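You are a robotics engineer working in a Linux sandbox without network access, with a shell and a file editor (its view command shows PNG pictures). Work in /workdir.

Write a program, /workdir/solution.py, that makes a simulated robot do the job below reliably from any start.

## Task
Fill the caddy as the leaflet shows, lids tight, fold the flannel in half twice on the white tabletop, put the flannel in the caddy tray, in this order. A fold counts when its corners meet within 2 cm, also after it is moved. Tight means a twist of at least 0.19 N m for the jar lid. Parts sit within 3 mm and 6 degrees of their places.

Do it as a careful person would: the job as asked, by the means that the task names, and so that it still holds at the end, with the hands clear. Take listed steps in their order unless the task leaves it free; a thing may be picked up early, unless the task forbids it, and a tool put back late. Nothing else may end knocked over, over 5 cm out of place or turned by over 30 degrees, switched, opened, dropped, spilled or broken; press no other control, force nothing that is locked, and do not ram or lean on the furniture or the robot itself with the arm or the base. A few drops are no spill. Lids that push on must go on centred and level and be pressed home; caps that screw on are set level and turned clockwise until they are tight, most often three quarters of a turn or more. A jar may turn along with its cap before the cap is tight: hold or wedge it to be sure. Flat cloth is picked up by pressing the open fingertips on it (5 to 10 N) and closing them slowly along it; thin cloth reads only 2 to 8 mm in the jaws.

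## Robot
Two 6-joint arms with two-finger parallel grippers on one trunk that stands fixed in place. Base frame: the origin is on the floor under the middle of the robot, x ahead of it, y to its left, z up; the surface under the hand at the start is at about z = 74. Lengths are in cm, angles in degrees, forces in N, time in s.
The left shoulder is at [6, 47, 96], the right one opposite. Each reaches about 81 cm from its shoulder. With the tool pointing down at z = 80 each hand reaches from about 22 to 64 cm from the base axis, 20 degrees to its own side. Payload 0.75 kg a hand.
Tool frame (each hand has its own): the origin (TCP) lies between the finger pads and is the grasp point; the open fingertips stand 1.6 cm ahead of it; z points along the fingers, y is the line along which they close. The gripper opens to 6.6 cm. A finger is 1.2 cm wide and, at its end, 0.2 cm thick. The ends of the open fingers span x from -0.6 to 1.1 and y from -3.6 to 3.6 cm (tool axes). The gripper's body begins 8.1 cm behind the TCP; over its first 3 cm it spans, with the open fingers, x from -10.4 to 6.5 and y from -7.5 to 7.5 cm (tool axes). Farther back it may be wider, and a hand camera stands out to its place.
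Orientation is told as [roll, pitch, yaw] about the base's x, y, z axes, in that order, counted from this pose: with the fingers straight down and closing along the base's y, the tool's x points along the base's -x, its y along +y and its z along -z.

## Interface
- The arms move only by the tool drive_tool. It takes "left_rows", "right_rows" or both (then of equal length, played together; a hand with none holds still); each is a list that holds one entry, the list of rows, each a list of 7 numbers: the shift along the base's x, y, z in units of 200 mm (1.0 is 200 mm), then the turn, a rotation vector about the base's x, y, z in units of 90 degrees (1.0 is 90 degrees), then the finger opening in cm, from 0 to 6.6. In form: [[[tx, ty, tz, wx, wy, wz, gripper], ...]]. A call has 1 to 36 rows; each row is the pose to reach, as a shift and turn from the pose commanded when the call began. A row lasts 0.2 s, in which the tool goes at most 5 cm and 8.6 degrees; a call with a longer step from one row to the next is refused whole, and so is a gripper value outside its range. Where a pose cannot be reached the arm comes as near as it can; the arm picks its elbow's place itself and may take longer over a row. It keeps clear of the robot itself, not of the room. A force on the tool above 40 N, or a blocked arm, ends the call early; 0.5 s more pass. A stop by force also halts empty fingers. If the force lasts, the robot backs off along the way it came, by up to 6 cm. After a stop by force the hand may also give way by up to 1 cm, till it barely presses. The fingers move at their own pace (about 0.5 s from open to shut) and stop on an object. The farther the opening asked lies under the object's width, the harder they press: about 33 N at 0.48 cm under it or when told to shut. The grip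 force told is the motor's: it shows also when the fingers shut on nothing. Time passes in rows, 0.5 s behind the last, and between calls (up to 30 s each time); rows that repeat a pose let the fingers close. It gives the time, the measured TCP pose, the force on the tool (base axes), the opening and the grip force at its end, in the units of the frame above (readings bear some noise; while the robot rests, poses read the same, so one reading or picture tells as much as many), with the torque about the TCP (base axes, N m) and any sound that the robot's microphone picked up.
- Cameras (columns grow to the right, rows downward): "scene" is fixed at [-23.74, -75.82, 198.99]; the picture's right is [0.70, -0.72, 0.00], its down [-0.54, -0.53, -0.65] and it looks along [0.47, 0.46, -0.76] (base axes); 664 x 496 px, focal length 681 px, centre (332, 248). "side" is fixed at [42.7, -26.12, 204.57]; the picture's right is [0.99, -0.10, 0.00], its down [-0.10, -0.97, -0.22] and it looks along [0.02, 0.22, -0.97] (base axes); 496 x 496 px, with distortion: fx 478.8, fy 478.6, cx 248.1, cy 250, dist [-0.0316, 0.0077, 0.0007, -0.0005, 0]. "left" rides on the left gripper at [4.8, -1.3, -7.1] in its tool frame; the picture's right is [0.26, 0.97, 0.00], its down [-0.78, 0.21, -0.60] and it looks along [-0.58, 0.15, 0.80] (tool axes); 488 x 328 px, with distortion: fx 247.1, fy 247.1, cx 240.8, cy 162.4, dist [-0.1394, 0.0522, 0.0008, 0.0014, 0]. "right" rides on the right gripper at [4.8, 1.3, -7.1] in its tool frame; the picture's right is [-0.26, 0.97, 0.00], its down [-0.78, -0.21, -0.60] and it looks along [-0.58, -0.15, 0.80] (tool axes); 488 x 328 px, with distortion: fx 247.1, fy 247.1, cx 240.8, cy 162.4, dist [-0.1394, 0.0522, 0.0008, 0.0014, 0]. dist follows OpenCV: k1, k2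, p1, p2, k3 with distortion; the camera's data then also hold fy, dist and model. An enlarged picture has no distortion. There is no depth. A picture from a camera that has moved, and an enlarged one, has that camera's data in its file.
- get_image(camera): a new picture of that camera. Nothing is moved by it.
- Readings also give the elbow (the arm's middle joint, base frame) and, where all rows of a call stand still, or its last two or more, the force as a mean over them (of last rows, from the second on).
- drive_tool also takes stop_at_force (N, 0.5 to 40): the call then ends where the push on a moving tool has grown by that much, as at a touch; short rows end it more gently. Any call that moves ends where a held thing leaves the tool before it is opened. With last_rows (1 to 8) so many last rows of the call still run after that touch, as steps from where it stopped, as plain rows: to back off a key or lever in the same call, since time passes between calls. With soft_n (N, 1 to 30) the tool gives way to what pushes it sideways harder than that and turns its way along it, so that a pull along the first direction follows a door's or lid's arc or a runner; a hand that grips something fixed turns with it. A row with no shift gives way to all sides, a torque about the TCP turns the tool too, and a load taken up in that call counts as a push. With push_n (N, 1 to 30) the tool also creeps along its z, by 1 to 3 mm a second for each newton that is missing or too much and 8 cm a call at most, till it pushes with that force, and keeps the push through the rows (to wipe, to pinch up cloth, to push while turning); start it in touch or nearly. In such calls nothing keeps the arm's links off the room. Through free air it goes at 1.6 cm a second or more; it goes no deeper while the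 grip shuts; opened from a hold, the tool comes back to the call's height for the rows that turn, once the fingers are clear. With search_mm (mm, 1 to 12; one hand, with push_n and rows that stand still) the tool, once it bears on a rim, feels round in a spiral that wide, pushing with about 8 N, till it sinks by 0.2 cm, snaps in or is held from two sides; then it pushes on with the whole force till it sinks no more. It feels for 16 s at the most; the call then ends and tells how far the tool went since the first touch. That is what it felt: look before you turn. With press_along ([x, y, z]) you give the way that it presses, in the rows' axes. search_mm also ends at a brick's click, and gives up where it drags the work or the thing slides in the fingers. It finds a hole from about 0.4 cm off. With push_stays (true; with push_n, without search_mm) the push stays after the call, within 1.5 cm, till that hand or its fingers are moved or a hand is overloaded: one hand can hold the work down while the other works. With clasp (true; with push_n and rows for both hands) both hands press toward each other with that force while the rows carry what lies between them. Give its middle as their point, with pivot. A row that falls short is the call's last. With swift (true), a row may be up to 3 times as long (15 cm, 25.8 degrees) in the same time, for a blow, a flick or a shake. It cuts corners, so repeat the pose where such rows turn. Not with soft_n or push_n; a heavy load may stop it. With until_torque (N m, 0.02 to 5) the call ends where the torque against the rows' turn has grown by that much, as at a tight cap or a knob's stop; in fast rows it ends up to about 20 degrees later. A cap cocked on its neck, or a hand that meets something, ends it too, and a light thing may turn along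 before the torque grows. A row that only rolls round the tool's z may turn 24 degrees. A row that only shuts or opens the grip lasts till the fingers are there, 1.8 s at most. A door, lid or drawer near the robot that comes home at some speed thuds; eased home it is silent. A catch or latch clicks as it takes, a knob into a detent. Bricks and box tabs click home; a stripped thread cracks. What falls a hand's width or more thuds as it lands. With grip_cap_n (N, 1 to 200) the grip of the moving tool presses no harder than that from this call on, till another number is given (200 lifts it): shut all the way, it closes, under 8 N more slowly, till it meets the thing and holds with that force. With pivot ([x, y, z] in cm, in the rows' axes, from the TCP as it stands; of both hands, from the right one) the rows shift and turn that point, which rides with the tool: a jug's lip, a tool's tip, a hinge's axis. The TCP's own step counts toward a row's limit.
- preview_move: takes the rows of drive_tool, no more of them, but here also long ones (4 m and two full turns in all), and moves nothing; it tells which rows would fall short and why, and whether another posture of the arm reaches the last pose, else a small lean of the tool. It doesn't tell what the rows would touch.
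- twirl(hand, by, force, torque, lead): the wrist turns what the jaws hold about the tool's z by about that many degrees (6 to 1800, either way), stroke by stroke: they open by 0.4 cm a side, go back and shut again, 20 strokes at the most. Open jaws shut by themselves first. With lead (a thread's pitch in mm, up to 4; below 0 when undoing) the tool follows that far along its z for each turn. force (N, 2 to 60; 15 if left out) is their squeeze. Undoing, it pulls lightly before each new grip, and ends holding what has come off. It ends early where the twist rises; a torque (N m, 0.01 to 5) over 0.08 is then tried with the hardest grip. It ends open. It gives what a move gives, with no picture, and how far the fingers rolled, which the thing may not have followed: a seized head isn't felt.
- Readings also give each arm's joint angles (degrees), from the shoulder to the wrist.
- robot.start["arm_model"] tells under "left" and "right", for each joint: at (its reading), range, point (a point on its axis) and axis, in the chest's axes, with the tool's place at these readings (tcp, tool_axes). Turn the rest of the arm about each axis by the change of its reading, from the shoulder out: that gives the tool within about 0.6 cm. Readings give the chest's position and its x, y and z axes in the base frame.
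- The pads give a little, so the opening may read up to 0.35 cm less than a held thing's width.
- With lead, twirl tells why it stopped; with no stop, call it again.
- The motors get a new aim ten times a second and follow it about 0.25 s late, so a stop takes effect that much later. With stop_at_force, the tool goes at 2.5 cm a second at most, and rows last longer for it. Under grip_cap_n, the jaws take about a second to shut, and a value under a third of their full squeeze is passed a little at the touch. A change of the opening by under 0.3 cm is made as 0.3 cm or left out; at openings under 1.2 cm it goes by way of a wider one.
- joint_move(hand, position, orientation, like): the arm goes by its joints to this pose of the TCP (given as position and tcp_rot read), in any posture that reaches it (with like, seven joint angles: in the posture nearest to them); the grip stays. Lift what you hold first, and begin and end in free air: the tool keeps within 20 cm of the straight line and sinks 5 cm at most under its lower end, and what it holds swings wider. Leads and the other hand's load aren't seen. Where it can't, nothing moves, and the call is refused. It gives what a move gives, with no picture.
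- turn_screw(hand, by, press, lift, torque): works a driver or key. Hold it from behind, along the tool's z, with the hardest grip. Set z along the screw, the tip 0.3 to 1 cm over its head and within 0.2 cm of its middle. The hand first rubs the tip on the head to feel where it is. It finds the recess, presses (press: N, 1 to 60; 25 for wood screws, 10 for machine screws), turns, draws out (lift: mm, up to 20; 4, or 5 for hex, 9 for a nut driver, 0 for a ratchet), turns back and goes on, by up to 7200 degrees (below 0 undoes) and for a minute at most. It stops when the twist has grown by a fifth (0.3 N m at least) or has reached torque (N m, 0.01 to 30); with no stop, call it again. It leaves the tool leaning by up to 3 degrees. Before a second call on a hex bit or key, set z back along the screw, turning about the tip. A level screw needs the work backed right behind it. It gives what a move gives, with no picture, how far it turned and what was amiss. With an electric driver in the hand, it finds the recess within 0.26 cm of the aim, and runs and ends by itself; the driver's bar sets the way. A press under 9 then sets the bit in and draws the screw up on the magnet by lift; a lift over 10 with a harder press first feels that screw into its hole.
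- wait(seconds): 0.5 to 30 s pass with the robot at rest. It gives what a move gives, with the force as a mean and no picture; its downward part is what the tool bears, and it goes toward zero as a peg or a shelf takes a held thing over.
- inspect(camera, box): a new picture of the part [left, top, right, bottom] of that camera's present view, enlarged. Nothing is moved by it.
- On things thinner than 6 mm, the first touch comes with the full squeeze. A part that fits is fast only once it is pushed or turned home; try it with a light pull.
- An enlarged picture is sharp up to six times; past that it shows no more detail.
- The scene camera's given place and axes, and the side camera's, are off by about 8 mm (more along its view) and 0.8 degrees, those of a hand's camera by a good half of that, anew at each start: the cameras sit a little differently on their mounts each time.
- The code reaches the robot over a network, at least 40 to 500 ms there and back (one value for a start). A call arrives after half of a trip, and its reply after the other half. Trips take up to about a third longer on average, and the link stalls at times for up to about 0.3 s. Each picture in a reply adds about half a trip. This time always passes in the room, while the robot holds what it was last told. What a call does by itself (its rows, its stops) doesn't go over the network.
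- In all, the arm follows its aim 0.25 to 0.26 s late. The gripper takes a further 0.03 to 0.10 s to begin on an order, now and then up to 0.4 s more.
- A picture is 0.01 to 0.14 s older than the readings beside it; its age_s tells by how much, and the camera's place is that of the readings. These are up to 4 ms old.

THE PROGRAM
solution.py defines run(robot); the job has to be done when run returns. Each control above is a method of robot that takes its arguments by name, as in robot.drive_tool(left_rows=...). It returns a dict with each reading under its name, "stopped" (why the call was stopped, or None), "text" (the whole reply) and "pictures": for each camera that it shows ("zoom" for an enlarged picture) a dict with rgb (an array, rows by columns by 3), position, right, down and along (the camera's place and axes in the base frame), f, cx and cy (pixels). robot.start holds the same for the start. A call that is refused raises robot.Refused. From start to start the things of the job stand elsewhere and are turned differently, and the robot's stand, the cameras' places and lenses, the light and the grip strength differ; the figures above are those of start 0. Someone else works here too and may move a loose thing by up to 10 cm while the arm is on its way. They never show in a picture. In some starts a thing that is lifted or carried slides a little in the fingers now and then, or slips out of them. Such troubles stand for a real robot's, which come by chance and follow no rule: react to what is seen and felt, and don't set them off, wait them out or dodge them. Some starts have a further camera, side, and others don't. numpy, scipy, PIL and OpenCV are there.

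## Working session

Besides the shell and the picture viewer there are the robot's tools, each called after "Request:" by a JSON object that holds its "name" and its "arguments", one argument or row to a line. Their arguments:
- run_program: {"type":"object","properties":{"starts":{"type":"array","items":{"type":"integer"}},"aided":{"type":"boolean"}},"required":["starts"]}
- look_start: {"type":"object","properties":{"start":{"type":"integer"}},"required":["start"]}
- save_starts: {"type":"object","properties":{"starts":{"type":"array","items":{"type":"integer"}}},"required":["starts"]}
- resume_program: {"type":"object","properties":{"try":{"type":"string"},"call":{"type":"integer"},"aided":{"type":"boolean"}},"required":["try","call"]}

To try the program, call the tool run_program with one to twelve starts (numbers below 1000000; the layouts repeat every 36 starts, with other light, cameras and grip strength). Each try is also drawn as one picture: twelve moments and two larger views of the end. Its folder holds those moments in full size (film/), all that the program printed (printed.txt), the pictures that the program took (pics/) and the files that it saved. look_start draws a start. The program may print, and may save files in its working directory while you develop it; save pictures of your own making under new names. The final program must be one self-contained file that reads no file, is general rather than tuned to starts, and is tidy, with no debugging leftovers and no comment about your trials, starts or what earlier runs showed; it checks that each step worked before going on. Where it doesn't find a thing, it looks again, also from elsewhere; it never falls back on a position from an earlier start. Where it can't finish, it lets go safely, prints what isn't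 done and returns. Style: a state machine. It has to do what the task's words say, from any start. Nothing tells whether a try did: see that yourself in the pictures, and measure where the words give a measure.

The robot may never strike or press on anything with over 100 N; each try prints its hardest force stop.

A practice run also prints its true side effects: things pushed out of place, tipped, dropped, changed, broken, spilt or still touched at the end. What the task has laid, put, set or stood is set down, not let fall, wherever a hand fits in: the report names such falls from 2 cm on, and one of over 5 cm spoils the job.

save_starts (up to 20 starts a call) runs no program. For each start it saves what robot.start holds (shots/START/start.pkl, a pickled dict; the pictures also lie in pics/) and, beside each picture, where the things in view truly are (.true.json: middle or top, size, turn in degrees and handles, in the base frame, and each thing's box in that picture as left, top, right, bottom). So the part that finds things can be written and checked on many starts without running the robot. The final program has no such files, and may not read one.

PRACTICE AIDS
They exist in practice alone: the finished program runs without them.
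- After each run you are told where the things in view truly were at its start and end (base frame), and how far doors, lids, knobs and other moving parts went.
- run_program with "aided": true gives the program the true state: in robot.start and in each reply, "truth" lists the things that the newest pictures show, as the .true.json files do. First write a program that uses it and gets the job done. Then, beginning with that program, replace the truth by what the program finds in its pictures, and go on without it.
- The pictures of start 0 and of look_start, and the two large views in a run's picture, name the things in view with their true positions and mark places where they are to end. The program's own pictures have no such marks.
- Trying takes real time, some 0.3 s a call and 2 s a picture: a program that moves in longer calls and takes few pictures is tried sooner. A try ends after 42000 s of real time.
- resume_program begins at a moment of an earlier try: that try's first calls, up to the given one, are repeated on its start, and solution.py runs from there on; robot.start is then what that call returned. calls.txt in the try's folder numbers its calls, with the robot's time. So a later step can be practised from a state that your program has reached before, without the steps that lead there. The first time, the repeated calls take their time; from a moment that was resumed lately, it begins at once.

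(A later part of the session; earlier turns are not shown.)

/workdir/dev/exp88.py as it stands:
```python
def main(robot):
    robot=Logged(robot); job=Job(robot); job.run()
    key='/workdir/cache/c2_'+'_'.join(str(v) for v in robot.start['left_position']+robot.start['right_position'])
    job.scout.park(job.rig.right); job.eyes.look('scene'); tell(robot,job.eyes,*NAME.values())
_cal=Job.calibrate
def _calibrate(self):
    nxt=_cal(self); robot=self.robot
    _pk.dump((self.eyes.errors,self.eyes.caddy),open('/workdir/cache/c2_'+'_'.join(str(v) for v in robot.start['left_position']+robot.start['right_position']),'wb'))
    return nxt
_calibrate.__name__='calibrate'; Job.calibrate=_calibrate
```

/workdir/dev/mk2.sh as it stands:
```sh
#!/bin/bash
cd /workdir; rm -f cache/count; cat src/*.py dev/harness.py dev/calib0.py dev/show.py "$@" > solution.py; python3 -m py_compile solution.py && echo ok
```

```bash
cd /workdir && cat src/60_handling.py src/62_fitting.py
```

```text
# ---------------------------------------------------------------- handling the parts

PAD = np.array([0.0, 0.0, 0.9])
Plan = namedtuple("Plan", "score lean pick_yaw place_yaw")

# What a part is set into or onto, and the height of that rim above the part's seat.
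HOSTS = {SIEVE: (JAR, 5.2), LID: (JAR, 1.1), CAP: (BOTTLE, 1.3)}


def grasp_pose(part, foot, yaw, lean):
    """The hand's pose for holding an upright part; lean tips the hand about its closing axis."""
    rotation = hand_rotation(yaw, lean)
    return frame(rotation, foot + (part.hold + 0.7 + 0.5 * math.sin(abs(lean))) * UP - rotation @ PAD)


def opening_for(part, room):
    return min(Arm.OPEN, part.width + 2 * room)


class Handler:
    """Picks parts up and sets them down on the table."""

    def __init__(self, rig, eyes, bench, scout):
        self.rig, self.eyes, self.bench, self.scout = rig, eyes, bench, scout
        self.held = None
        self.way_back = None
        self.on_top = None
        self.failed_picks = []
        self.aims = {part: np.array([0.04, -0.02]) for part in PARTS}

    def best_yaw(self, arm, part, foot, lean, obstacles):
        """The score and yaw of the hand's freest approach to a part that stands there."""
        options = [(-9.0, 0.0)]
        for turned in np.radians(np.arange(-150, 151, 15)):
            yaw = arm.bearing(foot) + turned
            pose = grasp_pose(part, foot, yaw, lean)
            if arm.reaches(pose, 28) and arm.reaches(shifted(pose, 11 * UP), 15):
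                gap = min(hand_gap(carry(inverse(pose), obstacles), opening_for(part, 0.8)),
                          self.bench.room_gap(pose), 1.8)
                failures = sum(tried[:2] == (arm, part) and length(tried[2] - foot) < 2 and abs(tried[3] - yaw) < 0.6
                               for tried in self.failed_picks)
                options.append((gap - 0.15 * abs(turned) - 1.5 * abs(lean) - 0.6 * failures, yaw))
        return max(options)

    def around_seat(self, part):
        return self.bench.obstacles([part, SIEVE, *HOSTS.get(part, ())[:1]], False)

    def plan(self, arm, part, source, target=None):
        """The best way for a hand to take the part from source to a spot on the table or to its seat."""
        around = self.bench.obstacles([part])
        there = around if target is not None else self.around_seat(part)
        plans = []
        for lean in np.radians([0] if part in (SIEVE, LID) and target is None else [0, 12, -12, 24, -24]):
            scores, yaws = zip(self.best_yaw(arm, part, source, lean, around),
                               self.best_yaw(arm, part, self.bench.seat(part) if target is None else target, lean, there))
            plans.append(Plan(min(scores), lean, *yaws))
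            if min(scores) > 1.2:
                break
        return max(plans)

    def staging(self, part):
        """A spot where the left hand can leave the part for the right one, and the left hand's plan."""
        options = []
        for spot in self.bench.free_spots(part)[:60:3]:
            plan = self.plan(self.rig.left, part, self.bench.loose[part], spot)
            options.append((min(plan.score, self.plan(self.rig.right, part, spot).score), -len(options), spot, plan))
            if options[-1][0] > 0.9:
                break
        if not options or max(options)[0] < -0.3:
            raise Trouble(f"no way to hand the {part.name} over")
        return max(options)[2:]

    def grip(self, arm, part, plan):
        """Close the fingers on the part, after a close look has shown where exactly it stands."""
        rig, foot = self.rig, self.bench.loose[part]
        above = (part.top - part.hold + 2.0) * UP
        self.failed_picks.append((arm, part, foot, plan.pick_yaw))
        self.scout.park(rig.other(arm))
        self.scout.travel(arm, shifted(grasp_pose(part, foot, plan.pick_yaw, plan.lean), above), grip=Arm.OPEN)
        view = self.eyes.look(arm.side, foot + part.top / 2 * UP, part.radius + part.top / 4 + 1.5)
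        fit = fit_standing(view, part, foot, 1.2, 0.4)
        dbg('pick', arm.side, part.name, np.array(plan), 'fit', fit.pose[:3, 3] - foot, fit.support, fit.count)  #dbg
        show('pick', view, part, fit.pose)  #dbg
        if not convinces(fit, part, True):
            raise Trouble(f"the {part.name} is not where it was")
        foot = view.on_level(view.project(fit.pose[:3, 3]), max(fit.pose[2, 3], TABLE_Z - 0.25))
        self.bench.put(part, foot)
        goal = grasp_pose(part, foot, plan.pick_yaw, plan.lean)
        rig.move(arm, shifted(goal, above - 0.8 * UP), pace=1.0, grip=opening_for(part, 0.8))
        rig.move(arm, shifted(goal, 0.5 * UP), pace=1.3)
        miss = rig.settle(arm, goal, PAD[2], 0.1, 3)
        rig.set_grip(arm, part.width - 0.3, 4)
        rig.set_grip(arm, 0.0)
        dbg('gripped', arm.width, miss, arm.place - goal[:3, 3])  #dbg
        if abs(arm.width - part.width + 0.15) > 0.45:
            raise Trouble(f"the {part.name} is not in the jaws")
        self.held = inverse(arm.pose) @ frame(None, foot)
        self.held[1, 3] = 0.0
        self.way_back = (arm, part, foot, plan._replace(place_yaw=plan.pick_yaw))
        del self.bench.loose[part]

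    def lift(self, arm, part):
        self.rig.move(arm, shifted(arm.pose, 2.5 * UP), pace=1.2)
        self.check_hold(arm, part, self.eyes.look(arm.side))
        self.failed_picks.pop()

    def check_hold(self, arm, part, view):
        """Measure how the part sits in the fingers; it may have slid since the last look."""
        if arm.width < 0.3:
            raise Trouble(f"the {part.name} slipped out of the fingers")
        pad = arm.pose @ frame(None, PAD)

        def refit(pose, reaches):
            return fit_model([view], part.edges, lambda v: pad @ nudge([*v, 0.0]) @ inverse(pad) @ pose,
                             [0.2, 0.08, 0.3, 0.7, 2.0], reaches)

        before = arm.pose @ self.held
        fit = refit(before, (14, 9, 6, 4, 3, 2))
        dbg('hold', part.name, arm.width, fit.values, fit.spread, fit.support, fit.count)  #dbg
        if fit.support < 0.75:
            slid = max((fit_model([view], part.edges, lambda v, s=slide: before @ frame(None, v - s * UP),
                                  [0.04, 0.04, 0.2], (6, 4, 2)) for slide in np.arange(0, 2.5, 0.4)), key=merit)
            if before[2, 3] - slid.pose[2, 3] > 0.35:
                dbg('SLID', part.name, before[2, 3] - slid.pose[2, 3], merit(fit), merit(slid), merit(refit(slid.pose, (9, 6, 4, 3, 2))))  #dbg
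                fit = max(fit, refit(slid.pose, (9, 6, 4, 3, 2)), key=merit)
        show('hold', view, part, fit.pose)  #dbg
        if fit.support > 0.4 and fit.count > 12:
            self.held = inverse(arm.pose) @ fit.pose
        elif abs(arm.width - part.width + 0.15) > 0.45:
            raise Trouble(f"the {part.name} has shifted in the fingers")

    def back_off(self, arm, part):
        """Lift the part off what it has met, and measure how far, in degrees, that has swung it between the fingers."""
        self.rig.move(arm, shifted(arm.pose, 1.5 * UP), shifted(arm.pose, 6.0 * UP), pace=1.2)
        view, before = self.eyes.look(arm.side), arm.pose @ self.held
        pivot = frame(arm.pose[:3, :3], carry(before, part.pivot * UP))

        def refit(angle):
            return fit_model([view], part.edges,
                             lambda v: pivot @ nudge([*v[:4], angle + v[4], 0.0]) @ inverse(pivot) @ before,
                             [0.06, 0.04, 0.1, 0.5, 2.0], (4, 3, 2))

        angle, fit = max(((angle, refit(angle)) for angle in range(-24, 25, 3)),
                         key=lambda item: merit(item[1]) - 0.03 * abs(item[0]))
        dbg('swing', part.name, angle + fit.values[4], fit.values[:4], fit.support, fit.count)  #dbg
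        tell(self.rig.robot, self.eyes, NAME[part])  #dbg
        show('swing', view, part, fit.pose)  #dbg
        if fit.support < 0.35:
            raise Trouble(f"the {part.name} has shifted in the fingers")
        self.held = inverse(arm.pose) @ fit.pose
        return angle + fit.values[4]

    def look_past(self, arm, part):
        """A picture in which the held part is measured and then ruled out."""
        view = self.eyes.look(arm.side)
        self.check_hold(arm, part, view)
        view.hide(carry(arm.pose @ self.held, part.outline), 3)
        return view

    def hand_for(self, foot, plan):
        """The hand's pose that stands the held part upright on that point."""
        rotation = hand_rotation(plan.place_yaw, plan.lean)
        tilt = swing(rotation @ self.held[:3, 2], UP)
        if length(tilt) > math.radians(1.5):
            rotation = turn(tilt) @ rotation
        return frame(rotation, foot - rotation @ self.held[:3, 3])

    def bring(self, arm, foot, plan):
        """Carry the held part, clear of all others, until its foot is at that point."""
        goal = self.hand_for(foot, plan)
        self.scout.travel(arm, goal, goal[2, 3] - foot[2] + TABLE_Z + 12.0, pace=3.0)

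    def let_go(self, arm, part, room):
        """Ease the force off, open the fingers a little and draw them straight up, off the part."""
        opening = opening_for(part, room)
        self.rig.play({arm: np.linspace(arm.q + arm.lag, arm.at_ease, 4)[1:]})
        self.held = None
        for _ in range(3):
            if not self.rig.play({arm: [arm.at_ease] * 4}, {arm: np.linspace(min(arm.width + 0.3, opening), opening, 3)}):
                break
        self.rig.move(arm, shifted(arm.pose, (part.top - part.hold + 2.5) * UP), pace=1.3)

    def set_down(self, arm, part, spot, plan):
        self.bring(arm, spot + 2.0 * UP, plan)
        self.check_hold(arm, part, self.eyes.look(arm.side))
        goal = self.hand_for(spot, plan)
        self.rig.move(arm, shifted(goal, 0.6 * UP), pace=0.8)
        above = self.rig.press(arm, shifted(goal, -0.2 * UP), 3.0, 0.3)
        dbg('set_down', above - 0.2, arm.force)  #dbg
        self.bench.put(part, carry(arm.pose, self.held[:3, 3]))
        self.let_go(arm, part, 0.8)

    def put_back(self):
        """Stand a part that is still in the fingers where it was taken from."""
        if self.held is not None and self.way_back[0].width > max(self.way_back[0].grip, 0.3):
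            self.set_down(*self.way_back)
        self.held = None
class Fitter(Handler):
    """Seats the parts in the caddy, with the right hand."""

    TIGHT = 0.22
    ROLL = 24.0
    NUDGES = 0.13 * np.array([(0, 0), (0, 0), (-1, 0), (1, 0), (0, 1), (0, -1), (-1, -1), (1, 1), (-1, 1), (1, -1)])

    def approach(self, arm, part, plan):
        """Carry the part over its seat, wherever the caddy now stands; returns the plan that suits."""
        for _ in range(3):
            self.bring(arm, at_height(self.bench.seat(part), TABLE_Z + 13.0 + 2.0 * (part is CAP)), plan)
            if self.scout.caddy_view(self.look_past(arm, part), self.eyes.caddy):
                return plan
            self.scout.find_caddy(lambda: self.look_past(arm, part))
            score, yaw = self.best_yaw(arm, part, self.bench.seat(part), plan.lean, self.around_seat(part))
            if score < 0:
                raise Trouble(f"the {part.name}'s seat cannot be reached with this grip")
            plan = plan._replace(place_yaw=yaw)
        raise Trouble("the caddy is not where it was")

    def refit_caddy(self, view, part):
        """The caddy's pose as a close picture shows it around the part's seat."""
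        self.bench.hide_parts(view)
        about = frame(None, self.bench.seat(part))
        fit = fit_model([view], caddy_edges, lambda v: about @ nudge(v) @ inverse(about) @ self.eyes.caddy,
                        [0.2, 0.2, 0.12, 0.3, 0.3, 0.3], (8, 6, 4, 3, 2))
        dbg('low', fit.values, fit.spread, fit.support, fit.count)  #dbg
        show('caddy', view, None, fit.pose)  #dbg
        if fit.support < 0.5:
            raise Trouble("the caddy is not where it was")
        return fit.pose

    def dips(self, arm, part, at_rim):
        """Whether the part goes on down from that pose; it is tried lightly first, lest it swing in the fingers."""
        self.rig.move(arm, shifted(at_rim, 0.9 * UP), pace=1.2)
        free = max(arm.force[2], 2.0)
        miss = self.rig.settle(arm, shifted(at_rim, 0.4 * UP), self.held[2, 3])
        if part in (BRUSH, LOUPE):
            above = self.rig.press(arm, shifted(at_rim, -0.45 * UP), 0.0, 0.3)
            dbg('touch', part.name, miss, above, arm.place - at_rim[:3, 3], arm.force, free)  #dbg
            if above > 0.12 and arm.force[2] > free + 5.0:
                return False
        above = self.rig.press(arm, shifted(at_rim, -0.8 * UP), 0.0, 0.35)
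        dbg('enter', part.name, miss, above, arm.place - at_rim[:3, 3], arm.force)  #dbg
        return above < (0.62 if part is LID else 0.3) and length(arm.place[:2] - at_rim[:2, 3]) < 0.4

    def enter(self, arm, part, plan):
        """Lower the part past the rim of its seat; returns the hand's pose for the seated part."""
        rig, rim, swung = self.rig, HOSTS.get(part, (None, CADDY_TOP - HOLE_FLOOR))[1], 0.0
        for nudged in self.NUDGES:
            rig.move(arm, self.hand_for(self.bench.seat(part) + (rim + 2.2) * UP, plan), pace=2.0)
            seat = carry(self.refit_caddy(self.look_past(arm, part), part), SEATS[part])
            goal = self.hand_for(seat + rot_z(plan.place_yaw)[:, :2] @ (self.aims[part] + nudged), plan)
            if self.dips(arm, part, shifted(goal, rim * UP)):
                return goal
            # A part that lands on one side of the rim leans toward the other, and takes the hand with it.
            drawn, angle = (arm.place - goal[:3, 3]) @ toward(plan.place_yaw), self.back_off(arm, part)
            drawn += math.radians(angle) * part.pivot
            self.aims[part][0] += 0.13 * np.sign(drawn) * (abs(drawn) > 0.25)
            swung += angle
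            if abs(swung) > 4.0:
                raise Trouble(f"the {part.name} has swung in the fingers")
        raise Trouble(f"the {part.name} does not go into its seat")

    def insert(self, arm, part, plan):
        """Take the held part to its seat and leave it there, a lid or cap tight."""
        goal = self.enter(arm, part, self.approach(arm, part, plan))
        if part is LID:
            self.catch_thread(arm, goal)
        else:
            # The fingers have room to open in the jar's mouth only while their tips are just inside it.
            clear = self.bench.seat(part)[2] + part.hold + 0.6 - carry(goal, TIP)[2]
            rise, force = {SIEVE: (max(clear, 0.3), 0.0), CAP: (-0.2, 12.0)}.get(part, (-0.2, 4.0))
            above = self.rig.press(arm, shifted(goal, rise * UP), force, 0.7)
            dbg('down', above, rise, arm.place - goal[:3, 3], arm.force)  #dbg
            if above > (0.6 if part is SIEVE else 1.1) or length(arm.place[:2] - goal[:2, 3]) > 0.6:
                self.back_off(arm, part)
                raise Trouble(f"the {part.name} is stuck on its way down")
        top = carry(goal, self.held[:3, 3]) + part.top * UP
        self.bench.seated.append(part)
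        self.on_top = frame(goal[:3, :3], top - goal[:3, :3] @ TIP)
        self.let_go(arm, part, 0.22 if part is SIEVE else 0.6)

    def bear(self, arm, pose, push, wanted, roll=0.0):
        """Bear down in line with the pose, rolling the wrist; returns the push that comes nearer the wanted force."""
        q = arm.joints_for(frame(pose[:3, :3], at_height(pose[:3, 3], arm.place[2])))
        command = np.append(arm.pressing(q + arm.slack(q)[0], push)[:5], arm.q[5])
        stop = self.rig.play({arm: [command + step * np.eye(6)[5] for step in np.radians(np.linspace(0, roll, 4)[1:])]})
        dbg('bear', push, roll, 'tau', -arm.moment @ arm.pose[:3, 2], arm.force, arm.place - pose[:3, 3], (stop or '')[:40], spin(self.rig.robot))  #dbg
        if stop:
            raise Trouble(stop)
        return float(np.clip(push + 0.5 * (wanted - arm.force[2]), wanted, 1.7 * wanted + 4.0))

    def catch_thread(self, arm, seated):
        push = 22.0
        for _ in range(min(6, int((165 - math.degrees(arm.q[5])) / self.ROLL))):
            push = self.bear(arm, seated, push, 15.0, self.ROLL)

    def tighten_lid(self):
        """Turn the lid clockwise under the fingertips, whose push holds the jar until the lid is tight."""
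        rig, arm, twists = self.rig, self.rig.right, []
        begin = arm.pose_at(np.append(arm.joints_for(self.on_top)[:5], math.radians(-160)))
        for _ in range(5):
            self.scout.travel(arm, shifted(begin, 1.5 * UP), begin[2, 3] + 1.5, grip=4.2)
            rig.settle(arm, shifted(begin, 1.0 * UP), TIP[2], 0.08, 3)
            rig.press(arm, begin, 10.0)
            push, tight = 38.0, False
            while arm.q[5] < math.radians(140) and not tight:
                push = self.bear(arm, begin, push, 29.0, self.ROLL)
                twists.append(-arm.moment @ arm.pose[:3, 2])
                tight = len(twists) * self.ROLL > 560 and np.mean(twists[-5:]) > self.TIGHT
            rig.move(arm, shifted(arm.pose, (3.0 if tight else 1.2) * UP), pace=1.0)
            if tight:
                return
        raise Trouble("the lid does not get tight")

    def press_cap(self):
        """Press the cap home with the shut fingertips."""
        rig, arm = self.rig, self.rig.right
        self.scout.travel(arm, shifted(self.on_top, 1.5 * UP), self.on_top[2, 3] + 1.5, grip=0.0, pace=1.5)
        rig.settle(arm, shifted(self.on_top, 0.8 * UP), TIP[2], 0.1, 3)
        rig.press(arm, shifted(self.on_top, -0.2 * UP), 12.0)
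        push = 28.0
        for _ in range(8):
            push = self.bear(arm, self.on_top, push, 35.0)
            if arm.force[2] > 31.0:
                return rig.move(arm, shifted(self.on_top, 3.0 * UP), pace=1.0)
        raise Trouble("the cap could not be pressed firmly")

    def is_seated(self, part):
        """Look, from just above it, whether the part sits where it belongs."""
        arm, seat = self.rig.right, self.bench.seat(part)
        if arm.grip < Arm.OPEN:
            self.rig.set_grip(arm, Arm.OPEN)
        view = self.eyes.look(arm.side)
        hidden = 3.4 if part is SIEVE else CADDY_TOP - SEATS[part][2]
        fit = fit_model([view], lambda *seen: part.edges(*seen, hidden), lambda v: frame(None, seat) @ nudge([*v, 0.0]),
                        [0.3, 0.3, 0.4, 2.0, 2.0], (10, 6, 4, 3, 2))
        show('done', view, part, fit.pose)  #dbg
        off = fit.pose[:3, 3] - carry(self.refit_caddy(view, part), SEATS[part])
        dbg('seated', part.name, off, fit.values[3:], fit.spread, fit.support, fit.count)  #dbg
        return (fit.support > 0.32 and length(off[:2]) < 0.4 and length(fit.values[3:]) < 5.0
                and off[2] < (0.25 if part in (LID, CAP) else 0.45))
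```

```bash
cd /workdir && dev/mk2.sh dev/exp88.py && timeout 550 python3 dev/tq17.py | tail -5
```

```text
ok
HANDS 0.0 (array([35.8,  6.8, 81.9]), array([32.5,  2.5, 80.6]))
HANDS 0.0 (array([35.8,  6.8, 81.9]), array([32.6,  2.9, 78.7]))
HANDS 0.0 (array([35.8,  6.8, 81.9]), array([32.7,  2.3, 77.7]))
HANDS 0.0 (array([35.8,  6.8, 81.9]), array([32.9,  2.7, 76.6]))
Traceback (most recent call last):
  File "/workdir/dev/tq17.py", line 13, in <module>
    C=np.array(T['flannel']['own_corners']); C[:,2]=74.1; a=F.sheet_place(); F.spread(S.Outline(C),a); st=F.fold_sheet(a); b=F.strip_place(); s+=' B %.1f'%b.middle[1]; J.scout.park(J.rig.right); F.turn_strip(st,b); J.scout.park(J.rig.right); J.scout.park(J.rig.left); p=F.fold_strip(b); s+=' E %.1f'%(p.middle[0]+7.4); p=S.Outline.placed(p.middle[0]+1,p.middle[1]+1,8,14.85,14.85); g=F.packet_place(p); s+=' P %s'%('stay' if g is p else S.table_values(g.pose).round()); g is p or F.slide_packet(p,g); w,t=F.tray_track(F.take_up(g)); J.scout.travel(J.rig.right,S.shifted(t[0],3*S.UP),99); F.uncurl(J.rig.right,S.shifted(t[0],3*S.UP)); F.lay({J.rig.right:t},w)
                                                                                                                                                                                                                                                                              ~~~~~~~~~~~~^^^
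  File "/workdir/solution.py", line 2186, in fold_strip
    strip = self.take_end(strip)
  File "/workdir/solution.py", line 2171, in take_end
    self.slip_under(right, way, entry, Arm.OPEN, 54, onward=self.steps_to_corner(along, across))
    ~~~~~~~~~~~~~~~^^^^^^^^^^^^^^^^^^^^^^^^^^^^^^^^^^^^^^^^^^^^^^^^^^^^^^^^^^^^^^^^^^^^^^^^^^^^^
  File "/workdir/solution.py", line 1894, in slip_under
    for step in onward:
                ^^^^^^
  File "/workdir/solution.py", line 2131, in steps_to_corner
    view = self.eyes.look(arm.side)
  File "/workdir/solution.py", line 919, in look
    picture = self.rig.robot.get_image(camera=camera)["pictures"][camera]
              ^^^^^^^^^^^^^^^^^^^^^^^^
AttributeError: 'Mock' object has no attribute 'get_image'
```

Request:
{"name": "run_program", "arguments": {
  "starts": [10033,10034,10035,10036,10037,10038,10039,10040,10041,10042,10043,10044],
  "aided": true
}}

```text
start 10033: the program ran to its end; ended at 647 s after 460 calls; force stops 0; side effects: none; picture: runs/162_start10033/film.png
truly, at the start (base frame, cm): caddy middle [42.2, -31.5, 75.5], turned -66.0 degrees; soaking jar middle [30.8, 26.0, 76.8], turned 155.0 degrees; ring sieve middle [39.4, 28.4, 76.3], turned 116.0 degrees; silver wash bottle middle [23.6, 35.7, 78.5], turned -170.0 degrees; eye loupe middle [22.7, 18.9, 76.2], turned 177.0 degrees; ring brush middle [23.2, 40.5, 78.5], turned -92.0 degrees; jar lid middle [51.4, 38.4, 74.7], turned -68.0 degrees; bottle cap middle [23.4, -10.4, 75.0], turned 41.0 degrees; flannel middle [43.2, 4.5, 74.2], its own corners [[26.9, 17.2, 74.1], [29.9, -11.2, 74.3], [59.5, -8.3, 74.1], [56.6, 20.2, 74.1]], 96% lying open; white tabletop top [51.2, 7.5, 74.0], turned -90.0 degrees;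 caddy tray top [46.4, -29.6, 74.8], turned -66.0 degrees; leaflet middle [71.2, -8.6, 87.3], turned -91.0 degrees
truly, at the end (base frame, cm): caddy middle [42.1, -31.5, 75.5], turned -66.0 degrees; soaking jar middle [30.3, -29.6, 77.6], turned 2.0 degrees; ring sieve middle [30.3, -29.7, 77.5], turned -59.0 degrees; silver wash bottle middle [31.5, -37.0, 79.3], turned 157.0 degrees; eye loupe middle [34.1, -43.0, 77.0], turned 122.0 degrees; ring brush middle [38.6, -38.8, 80.6], turned -68.0 degrees; jar lid middle [30.3, -29.6, 80.0], turned -60.0 degrees; bottle cap middle [31.5, -37.0, 83.4], turned -122.0 degrees; flannel middle [43.2, 4.5, 74.2], its own corners [[26.9, 17.2, 74.1], [29.9, -11.2, 74.3], [59.5, -8.3, 74.1], [56.6, 20.2, 74.1]], 96% lying open; white tabletop top [51.2, 7.5, 74.0], turned -90.0 degrees; caddy tray top [46.3, -29.6, 74.8], turned -66.0 degrees; leaflet middle [71.2, -8.6, 87.3], turned -91.0 degrees
secure: the brush does not sit right
secure: the brush does not sit right
secure: the brush does not sit right
secure: the brush does not sit right
secure: the brush does not sit right
secure: the brush does not sit right
not done: seat the brush, fold the flannel once, fold it again, put it in the tray

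start 10034: the program ran to its end; ended at 995 s after 563 calls; force stops 0; side effects: none; picture: runs/162_start10034/film.png
truly, at the start (base frame, cm): caddy middle [47.1, -30.4, 75.5], turned -90.0 degrees; soaking jar middle [28.0, 0.3, 76.8], turned -167.0 degrees; ring sieve middle [29.7, 24.1, 76.3], turned 88.0 degrees; silver wash bottle middle [51.5, 23.5, 78.5], turned -78.0 degrees; eye loupe middle [33.5, 35.8, 76.2], turned 126.0 degrees; ring brush middle [49.9, 37.4, 78.5], turned -67.0 degrees; jar lid middle [38.0, 47.1, 74.7], turned 103.0 degrees; bottle cap middle [58.4, 37.9, 75.0], turned -174.0 degrees; flannel middle [50.4, 3.6, 74.2], its own corners [[34.5, 16.7, 74.1], [36.8, -11.7, 74.3], [66.3, -9.6, 74.1], [64.2, 19.0, 74.1]], 97% lying open; white tabletop top [56.2, 7.5, 74.0], turned -90.0 degrees; caddy tray top [51.7, -30.4, 74.8], turned -90.0 degrees
truly, at the end (base frame, cm): caddy middle [47.1, -30.4, 75.5], turned -90.0 degrees; soaking jar middle [37.0, -24.1, 77.6], turned 144.0 degrees; ring sieve middle [37.1, -24.0, 77.5], turned 15.0 degrees; silver wash bottle middle [35.1, -31.2, 79.3], turned -141.0 degrees; eye loupe middle [35.1, -37.9, 77.0], turned 64.0 degrees; ring brush middle [40.2, -34.4, 79.3], turned -64.0 degrees; jar lid middle [37.0, -24.1, 80.0], turned -158.0 degrees; bottle cap middle [35.1, -31.2, 83.4], turned 58.0 degrees; flannel middle [51.8, -30.1, 75.2], its own corners [[44.4, -36.3, 74.9], [44.6, -37.1, 75.6], [44.9, -37.0, 75.3], [44.4, -36.8, 75.0]], 27% lying open; white tabletop top [56.2, 7.5, 74.0], turned -90.0 degrees; caddy tray top [51.7, -30.4, 74.8], turned -90.0 degrees
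done

start 10035: the program ran to its end; ended at 1248 s after 664 calls; force stops 0; side effects: none; picture: runs/162_start10035/film.png
truly, at the start (base frame, cm): caddy middle [35.3, -31.3, 75.5], turned 180.0 degrees; soaking jar middle [25.1, 24.8, 76.8], turned 134.0 degrees; ring sieve middle [31.8, 47.3, 76.3], turned 127.0 degrees; silver wash bottle middle [51.9, 37.3, 78.5], turned -59.0 degrees; eye loupe middle [23.0, -2.0, 76.2], turned -56.0 degrees; ring brush middle [36.7, 35.0, 78.5], turned -58.0 degrees; jar lid middle [30.5, 39.2, 74.7], turned -79.0 degrees; bottle cap middle [42.8, 29.8, 75.0], turned -42.0 degrees; flannel middle [43.2, 4.5, 74.2], its own corners [[26.9, 17.2, 74.1], [29.9, -11.2, 74.3], [59.5, -8.3, 74.1], [56.6, 20.2, 74.1]], 96% lying open; white tabletop top [51.2, 7.5, 74.0], turned -90.0 degrees; caddy tray top [35.3, -35.9, 74.8], turned 180.0 degrees
truly, at the end (base frame, cm): caddy middle [35.3, -31.3, 75.5], turned 180.0 degrees; soaking jar middle [41.7, -21.4, 77.6], turned -67.0 degrees; ring sieve middle [41.5, -21.3, 77.5], turned -112.0 degrees; silver wash bottle middle [34.6, -19.3, 79.3], turned 126.0 degrees; eye loupe middle [27.9, -19.2, 77.0], turned -29.0 degrees; ring brush middle [31.4, -24.2, 79.3], turned -126.0 degrees; jar lid middle [41.7, -21.4, 80.0], turned -32.0 degrees; bottle cap middle [34.6, -19.3, 83.4], turned -8.0 degrees; flannel middle [35.5, -35.7, 75.2], its own corners [[42.0, -43.4, 74.9], [42.1, -42.5, 75.7], [42.4, -42.2, 75.2], [42.3, -43.5, 75.1]], 26% lying open; white tabletop top [51.2, 7.5, 74.0], turned -90.0 degrees; caddy tray top [35.3, -35.9, 74.8], turned 180.0 degrees
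hand_over: stopped in row 3 (left hand): the held thing left the tool; the commanded pose is now the measured one
seat: the bottle has swung in the fingers
done

start 10036: the program ran to its end; ended at 1398 s after 697 calls; force stops 0; side effects: none; picture: runs/162_start10036/film.png
truly, at the start (base frame, cm): caddy middle [46.0, -28.0, 75.5], turned -111.0 degrees; soaking jar middle [43.9, 39.5, 76.8], turned 95.0 degrees; ring sieve middle [40.6, 51.8, 76.3], turned -97.0 degrees; silver wash bottle middle [42.0, 24.0, 78.5], turned -130.0 degrees; eye loupe middle [28.2, 22.4, 76.2], turned -179.0 degrees; ring brush middle [44.7, 29.5, 78.5], turned -63.0 degrees; jar lid middle [33.4, 38.3, 74.7], turned -66.0 degrees; bottle cap middle [29.0, 14.8, 75.0], turned -98.0 degrees; flannel middle [46.7, 4.6, 74.2], its own corners [[30.2, 17.1, 74.1], [33.7, -11.3, 74.3], [63.2, -8.0, 74.1], [59.8, 20.5, 74.1]], 97% lying open; white tabletop top [56.2, 7.5, 74.0], turned -90.0 degrees; caddy tray top [50.3, -29.7, 74.8], turned -111.0 degrees
truly, at the end (base frame, cm): caddy middle [46.0, -28.0, 75.5], turned -111.0 degrees; soaking jar middle [38.9, -18.4, 77.6], turned -146.0 degrees; ring sieve middle [38.8, -18.4, 77.5], turned 5.0 degrees; silver wash bottle middle [34.5, -24.4, 79.3], turned 122.0 degrees; eye loupe middle [32.1, -30.5, 77.0], turned 129.0 degrees; ring brush middle [38.1, -29.2, 79.3], turned -66.0 degrees; jar lid middle [38.9, -18.4, 80.0], turned -83.0 degrees; bottle cap middle [34.5, -24.4, 83.4], turned -130.0 degrees; flannel middle [50.2, -29.9, 75.3], its own corners [[41.4, -34.8, 74.9], [41.1, -33.1, 75.4], [42.9, -35.8, 75.3], [41.6, -34.9, 75.1]], 27% lying open; white tabletop top [56.2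, 7.5, 74.0], turned -90.0 degrees; caddy tray top [50.3, -29.7, 74.8], turned -111.0 degrees
fold_twice: the fingers do not hold the flannel as meant
fold_twice: the fingers do not hold the flannel as meant
done

start 10037: the program ran to its end; ended at 1019 s after 606 calls; force stops 0; side effects: none; picture: runs/162_start10037/film.png
truly, at the start (base frame, cm): caddy middle [38.9, -25.7, 75.5], turned -85.0 degrees; soaking jar middle [54.9, 45.5, 76.8], turned 147.0 degrees; ring sieve middle [38.3, 35.3, 76.3], turned -93.0 degrees; silver wash bottle middle [29.9, 54.0, 78.5], turned 157.0 degrees; eye loupe middle [47.9, 24.2, 76.2], turned 46.0 degrees; ring brush middle [43.7, 31.5, 78.5], turned -112.0 degrees; jar lid middle [31.2, 26.8, 74.7], turned 2.0 degrees; bottle cap middle [38.5, 21.1, 75.0], turned -83.0 degrees; flannel middle [48.2, 4.5, 74.2], its own corners [[31.9, 17.2, 74.1], [34.9, -11.2, 74.3], [64.5, -8.3, 74.1], [61.6, 20.2, 74.1]], 96% lying open; white tabletop top [56.2, 7.5, 74.0], turned -90.0 degrees; caddy tray top [43.5, -25.2, 74.8], turned -85.0 degrees
truly, at the end (base frame, cm): caddy middle [38.9, -25.6, 75.5], turned -85.0 degrees; soaking jar middle [28.4, -20.2, 77.6], turned -155.0 degrees; ring sieve middle [28.3, -20.2, 77.5], turned 70.0 degrees; silver wash bottle middle [27.1, -27.5, 79.3], turned 62.0 degrees; eye loupe middle [27.6, -34.1, 77.0], turned 2.0 degrees; ring brush middle [32.3, -30.3, 79.3], turned -90.0 degrees; jar lid middle [28.4, -20.2, 80.0], turned -15.0 degrees; bottle cap middle [27.1, -27.5, 83.4], turned -110.0 degrees; flannel middle [43.8, -25.3, 75.3], its own corners [[36.5, -32.3, 74.9], [36.4, -31.5, 75.5], [37.7, -32.7, 75.2], [36.3, -32.2, 75.0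]], 26% lying open; white tabletop top [56.2, 7.5, 74.0], turned -90.0 degrees; caddy tray top [43.5, -25.2, 74.8], turned -85.0 degrees
done

start 10038: the program ran to its end; ended at 917 s after 581 calls; force stops 0; side effects: none; picture: runs/162_start10038/film.png
truly, at the start (base frame, cm): caddy middle [48.0, -29.3, 75.5], turned -111.0 degrees; soaking jar middle [36.5, 25.0, 76.8], turned 170.0 degrees; ring sieve middle [45.7, 22.0, 76.3], turned 159.0 degrees; silver wash bottle middle [28.8, 3.6, 78.5], turned 72.0 degrees; eye loupe middle [30.8, 51.5, 76.2], turned -13.0 degrees; ring brush middle [46.5, 43.8, 78.5], turned -119.0 degrees; jar lid middle [39.7, 38.5, 74.7], turned 161.0 degrees; bottle cap middle [32.1, -9.9, 75.0], turned 22.0 degrees; flannel middle [48.2, 4.5, 74.2], its own corners [[31.9, 17.2, 74.1], [34.9, -11.2, 74.3], [64.5, -8.3, 74.1], [61.6, 20.2, 74.1]], 96% lying open; white tabletop top [56.2, 7.5, 74.0], turned -90.0 degrees; caddy tray top [52.3, -31.0, 74.8], turned -111.0 degrees
truly, at the end (base frame, cm): caddy middle [48.0, -29.3, 75.5], turned -111.0 degrees; soaking jar middle [40.9, -19.8, 77.6], turned 36.0 degrees; ring sieve middle [40.8, -19.7, 77.5], turned -75.0 degrees; silver wash bottle middle [36.6, -25.7, 79.3], turned 41.0 degrees; eye loupe middle [34.1, -31.8, 77.0], turned -129.0 degrees; ring brush middle [40.1, -30.5, 79.3], turned -148.0 degrees; jar lid middle [40.9, -19.8, 80.0], turned -134.0 degrees; bottle cap middle [36.6, -25.7, 83.4], turned 5.0 degrees; flannel middle [51.2, -30.7, 75.2], its own corners [[42.0, -33.5, 74.9], [42.0, -34.5, 75.7], [42.4, -35.2, 75.2], [41.8, -34.0, 75.0]], 27% lying open; white tabletop top [56.2, 7.5, 74.0], turned -90.0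 degrees; caddy tray top [52.3, -31.0, 74.8], turned -111.0 degrees
hand_over: the jar is not where it was
done

start 10039: the program ran to its end; ended at 583 s after 399 calls; force stops 0; side effects: wash bottle on the floor; picture: runs/162_start10039/film.png
truly, at the start (base frame, cm): caddy middle [42.1, -25.6, 75.5], turned 78.0 degrees; soaking jar middle [55.6, 42.2, 76.8], turned 145.0 degrees; ring sieve middle [30.5, -1.1, 76.3], turned -7.0 degrees; silver wash bottle middle [32.0, 33.3, 78.5], turned -149.0 degrees; eye loupe middle [47.0, 26.8, 76.2], turned -152.0 degrees; ring brush middle [34.2, 41.5, 78.5], turned -96.0 degrees; jar lid middle [28.5, 40.4, 74.7], turned 180.0 degrees; bottle cap middle [27.2, 24.6, 75.0], turned 117.0 degrees; flannel middle [48.2, 4.5, 74.2], its own corners [[31.9, 17.2, 74.1], [34.9, -11.2, 74.3], [64.5, -8.3, 74.1], [61.6, 20.2, 74.1]], 96% lying open; white tabletop top [56.2, 7.5, 74.0], turned -90.0 degrees; caddy tray top [37.6, -24.7, 74.8], turned 78.0 degrees
truly, at the end (base frame, cm): caddy middle [42.1, -25.6, 75.5], turned 78.0 degrees; soaking jar middle [50.5, -33.9, 77.6], turned -124.0 degrees; ring sieve middle [50.5, -33.8, 77.5], turned 150.0 degrees; silver wash bottle middle [47.2, 20.9, 1.6], turned 35.0 degrees; eye loupe middle [47.0, 26.8, 76.2], turned -152.0 degrees; ring brush middle [34.2, 41.5, 78.5], turned -96.0 degrees; jar lid middle [50.5, -33.9, 80.0], turned 138.0 degrees; bottle cap middle [27.2, 24.6, 75.0], turned 117.0 degrees; flannel middle [48.2, 4.5, 74.2], its own corners [[31.9, 17.2, 74.1], [34.9, -11.2, 74.3], [64.5, -8.3, 74.1], [61.6, 20.2, 74.1]], 96% lying open; white tabletop top [56.2, 7.5, 74.0], turned -90.0 degrees; caddy tray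 top [37.6, -24.7, 74.8], turned 78.0 degrees; supply carton middle [80.5, 47.0, 79.0], turned -87.0 degrees
seat: stopped in row 5 (right hand): the held thing left the tool; the commanded pose is now the measured one
survey: not found: bottle
survey: not found: bottle
survey: not found: bottle
survey: not found: bottle
survey: not found: bottle
not done: seat the bottle, seat the cap, seat the loupe, seat the brush, fold the flannel once, fold it again, put it in the tray

start 10040: the program ran to its end; ended at 698 s after 496 calls; force stops 0; side effects: none; picture: runs/162_start10040/film.png
truly, at the start (base frame, cm): caddy middle [39.3, -28.4, 75.5], turned 10.0 degrees; soaking jar middle [35.3, 26.2, 76.8], turned -98.0 degrees; ring sieve middle [28.3, 18.8, 76.3], turned 75.0 degrees; silver wash bottle middle [52.5, 24.1, 78.5], turned 62.0 degrees; eye loupe middle [36.1, 35.3, 76.2], turned 44.0 degrees; ring brush middle [30.4, 41.1, 78.5], turned -120.0 degrees; jar lid middle [31.2, 53.3, 74.7], turned -32.0 degrees; bottle cap middle [29.7, 7.9, 75.0], turned 46.0 degrees; flannel middle [48.2, 4.5, 74.2], its own corners [[31.9, 17.2, 74.1], [34.9, -11.2, 74.3], [64.5, -8.3, 74.1], [61.6, 20.2, 74.1]], 96% lying open; white tabletop top [56.2, 7.5, 74.0], turned -90.0 degrees; caddy tray top [38.5, -23.9, 74.8], turned 10.0 degrees
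truly, at the end (base frame, cm): caddy middle [39.3, -28.4, 75.5], turned 10.0 degrees; soaking jar middle [26.1, 0.5, 76.8], turned -113.0 degrees; ring sieve middle [28.3, 18.8, 76.3], turned 75.0 degrees; silver wash bottle middle [52.5, 24.1, 78.5], turned 62.0 degrees; eye loupe middle [36.1, 35.3, 76.2], turned 44.0 degrees; ring brush middle [30.4, 41.1, 78.5], turned -120.0 degrees; jar lid middle [31.2, 53.3, 74.7], turned -32.0 degrees; bottle cap middle [29.7, 7.9, 75.0], turned 46.0 degrees; flannel middle [48.2, 4.5, 74.2], its own corners [[31.9, 17.2, 74.1], [34.9, -11.2, 74.3], [64.5, -8.3, 74.1], [61.6, 20.2, 74.1]], 96% lying open; white tabletop top [56.2, 7.5, 74.0], turned -90.0 degrees; caddy tray top [38.5, -23.9, 74.8], turned 10.0 degrees; supply carton middle [80.5, 47.0, 79.0], turned -87.0 degrees
seat: the caddy is not in sight
seat: the caddy is not where it was
seat: the caddy is not where it was
seat: the caddy is not where it was
seat: the caddy is not in sight
seat: the caddy is not where it was
not done: seat the jar, seat the sieve, seat the lid, seat the bottle, seat the cap, seat the loupe, seat the brush, fold the flannel once, fold it again, put it in the tray

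start 10041: the program ran to its end; ended at 1146 s after 682 calls; force stops 0; side effects: none; picture: runs/162_start10041/film.png
truly, at the start (base frame, cm): caddy middle [46.9, -31.1, 75.5], turned 70.0 degrees; soaking jar middle [32.6, 27.9, 76.8], turned -9.0 degrees; ring sieve middle [32.9, 40.0, 76.3], turned 20.0 degrees; silver wash bottle middle [48.6, 54.3, 78.5], turned 135.0 degrees; eye loupe middle [44.2, 34.2, 76.2], turned -122.0 degrees; ring brush middle [26.3, 32.2, 78.5], turned -59.0 degrees; jar lid middle [54.0, 41.6, 74.7], turned 42.0 degrees; bottle cap middle [50.0, 23.3, 75.0], turned -127.0 degrees; flannel middle [47.0, 6.3, 74.2], its own corners [[30.8, 19.1, 74.1], [33.6, -9.3, 74.3], [63.2, -6.6, 74.1], [60.5, 21.9, 74.1]], 97% lying open; white tabletop top [56.2, 7.5, 74.0], turned -90.0 degrees; caddy tray top [42.6, -29.5, 74.8], turned 70.0 degrees
truly, at the end (base frame, cm): caddy middle [46.9, -31.1, 75.5], turned 70.0 degrees; soaking jar middle [54.1, -40.4, 77.6], turned -129.0 degrees; ring sieve middle [54.2, -40.5, 77.5], turned 108.0 degrees; silver wash bottle middle [58.5, -34.4, 79.3], turned 34.0 degrees; eye loupe middle [60.7, -28.2, 77.0], turned 38.0 degrees; ring brush middle [54.8, -29.7, 79.3], turned -165.0 degrees; jar lid middle [54.1, -40.4, 80.0], turned -19.0 degrees; bottle cap middle [58.5, -34.4, 83.4], turned 164.0 degrees; flannel middle [42.4, -29.5, 75.3], its own corners [[33.5, -34.4, 74.9], [33.7, -32.7, 75.7], [34.0, -33.5, 75.3], [33.1, -34.2, 75.1]], 26% lying open; white tabletop top [56.2, 7.5, 74.0], turned -90.0 degrees; caddy tray top [42.6, -29.5, 74.8], turned 70.0 degrees
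seat: the loupe has swung in the fingers
done

start 10042: the program ran to its end; ended at 956 s after 588 calls; force stops 0; side effects: none; picture: runs/162_start10042/film.png
truly, at the start (base frame, cm): caddy middle [38.4, -29.9, 75.5], turned 176.0 degrees; soaking jar middle [45.5, 52.9, 76.8], turned -68.0 degrees; ring sieve middle [51.7, 30.7, 76.3], turned 147.0 degrees; silver wash bottle middle [40.1, 33.0, 78.5], turned 33.0 degrees; eye loupe middle [32.5, 41.5, 76.2], turned -142.0 degrees; ring brush middle [50.9, 38.3, 78.5], turned -108.0 degrees; jar lid middle [33.5, 23.9, 74.7], turned 174.0 degrees; bottle cap middle [26.5, 34.5, 75.0], turned 87.0 degrees; flannel middle [47.3, 6.4, 74.2], its own corners [[31.2, 19.3, 74.1], [33.9, -9.2, 74.3], [63.5, -6.6, 74.1], [60.8, 22.0, 74.1]], 97% lying open; white tabletop top [56.2, 7.5, 74.0], turned -90.0 degrees; caddy tray top [38.1, -34.5, 74.8], turned 176.0 degrees
truly, at the end (base frame, cm): caddy middle [38.4, -29.9, 75.5], turned 176.0 degrees; soaking jar middle [45.4, -20.4, 77.6], turned 25.0 degrees; ring sieve middle [45.4, -20.4, 77.5], turned -50.0 degrees; silver wash bottle middle [38.4, -17.9, 79.3], turned -50.0 degrees; eye loupe middle [31.8, -17.4, 77.0], turned 131.0 degrees; ring brush middle [34.8, -22.7, 79.3], turned -162.0 degrees; jar lid middle [45.4, -20.4, 80.0], turned 177.0 degrees; bottle cap middle [38.4, -17.9, 83.4], turned 60.0 degrees; flannel middle [39.0, -34.6, 75.2], its own corners [[44.8, -42.7, 74.9], [45.0, -42.2, 75.6], [45.4, -41.7, 75.3], [45.2, -43.0, 75.0]], 26% lying open; white tabletop top [56.2, 7.5, 74.0], turned -90.0 degrees; caddy tray top [38.1, -34.5, 74.8], turned 176.0 degrees
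done

start 10043: the program ran to its end; ended at 951 s after 557 calls; force stops 0; side effects: none; picture: runs/162_start10043/film.png
truly, at the start (base frame, cm): caddy middle [43.5, -24.6, 75.5], turned -101.0 degrees; soaking jar middle [28.0, 5.0, 76.8], turned -158.0 degrees; ring sieve middle [35.1, 44.9, 76.3], turned -61.0 degrees; silver wash bottle middle [43.3, 38.1, 78.5], turned 72.0 degrees; eye loupe middle [51.5, 31.2, 76.2], turned -52.0 degrees; ring brush middle [34.6, 32.2, 78.5], turned -82.0 degrees; jar lid middle [53.0, 44.4, 74.7], turned 19.0 degrees; bottle cap middle [39.7, 22.4, 75.0], turned 150.0 degrees; flannel middle [48.2, 4.5, 74.2], its own corners [[31.9, 17.2, 74.1], [34.9, -11.2, 74.3], [64.5, -8.3, 74.1], [61.6, 20.2, 74.1]], 96% lying open; white tabletop top [56.2, 7.5, 74.0], turned -90.0 degrees; caddy tray top [48.0, -25.4, 74.8], turned -101.0 degrees
truly, at the end (base frame, cm): caddy middle [43.5, -24.6, 75.5], turned -101.0 degrees; soaking jar middle [34.8, -16.4, 77.6], turned 20.0 degrees; ring sieve middle [34.7, -16.5, 77.5], turned 60.0 degrees; silver wash bottle middle [31.6, -23.1, 79.3], turned -5.0 degrees; eye loupe middle [30.4, -29.6, 77.0], turned -131.0 degrees; ring brush middle [36.0, -27.2, 79.3], turned -79.0 degrees; jar lid middle [34.8, -16.4, 80.0], turned 38.0 degrees; bottle cap middle [31.6, -23.1, 83.4], turned 131.0 degrees; flannel middle [48.3, -25.8, 75.2], its own corners [[39.4, -30.8, 74.9], [40.0, -30.8, 75.7], [40.7, -31.5, 75.2], [39.6, -31.4, 74.9]], 26% lying open; white tabletop top [56.2, 7.5, 74.0], turned -90.0 degrees; caddy tray top [48.1, -25.4, 74.8], turned -101.0 degrees
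done

start 10044: the program ran to its end; ended at 996 s after 552 calls; force stops 0; side effects: none; picture: runs/162_start10044/film.png
truly, at the start (base frame, cm): caddy middle [44.4, -29.0, 75.5], turned -68.0 degrees; soaking jar middle [36.8, 34.5, 76.8], turned 49.0 degrees; ring sieve middle [37.9, 56.6, 76.3], turned -4.0 degrees; silver wash bottle middle [39.3, 24.6, 78.5], turned 122.0 degrees; eye loupe middle [27.8, 15.1, 76.2], turned 4.0 degrees; ring brush middle [43.7, 37.4, 78.5], turned -106.0 degrees; jar lid middle [26.2, 40.6, 74.7], turned 100.0 degrees; bottle cap middle [53.2, 44.6, 75.0], turned -69.0 degrees; flannel middle [48.2, 4.5, 74.2], its own corners [[31.9, 17.2, 74.1], [34.9, -11.2, 74.3], [64.5, -8.3, 74.1], [61.6, 20.2, 74.1]], 96% lying open; white tabletop top [56.2, 7.5, 74.0], turned -90.0 degrees; caddy tray top [48.7, -27.3, 74.8], turned -68.0 degrees
truly, at the end (base frame, cm): caddy middle [44.4, -29.0, 75.5], turned -68.0 degrees; soaking jar middle [32.7, -26.7, 77.6], turned 179.0 degrees; ring sieve middle [32.8, -26.7, 77.5], turned -168.0 degrees; silver wash bottle middle [33.6, -34.1, 79.3], turned 83.0 degrees; eye loupe middle [36.0, -40.3, 77.0], turned -10.0 degrees; ring brush middle [39.4, -35.3, 79.3], turned 154.0 degrees; jar lid middle [32.7, -26.7, 80.0], turned 87.0 degrees; bottle cap middle [33.6, -34.1, 83.4], turned -142.0 degrees; flannel middle [48.5, -26.8, 75.2], its own corners [[42.9, -34.7, 74.9], [44.9, -36.2, 75.5], [45.1, -36.2, 75.2], [44.2, -35.8, 74.9]], 27% lying open; white tabletop top [56.2, 7.5, 74.0], turned -90.0 degrees; caddy tray top [48.7, -27.3, 74.8], turned -68.0 degrees
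done
```

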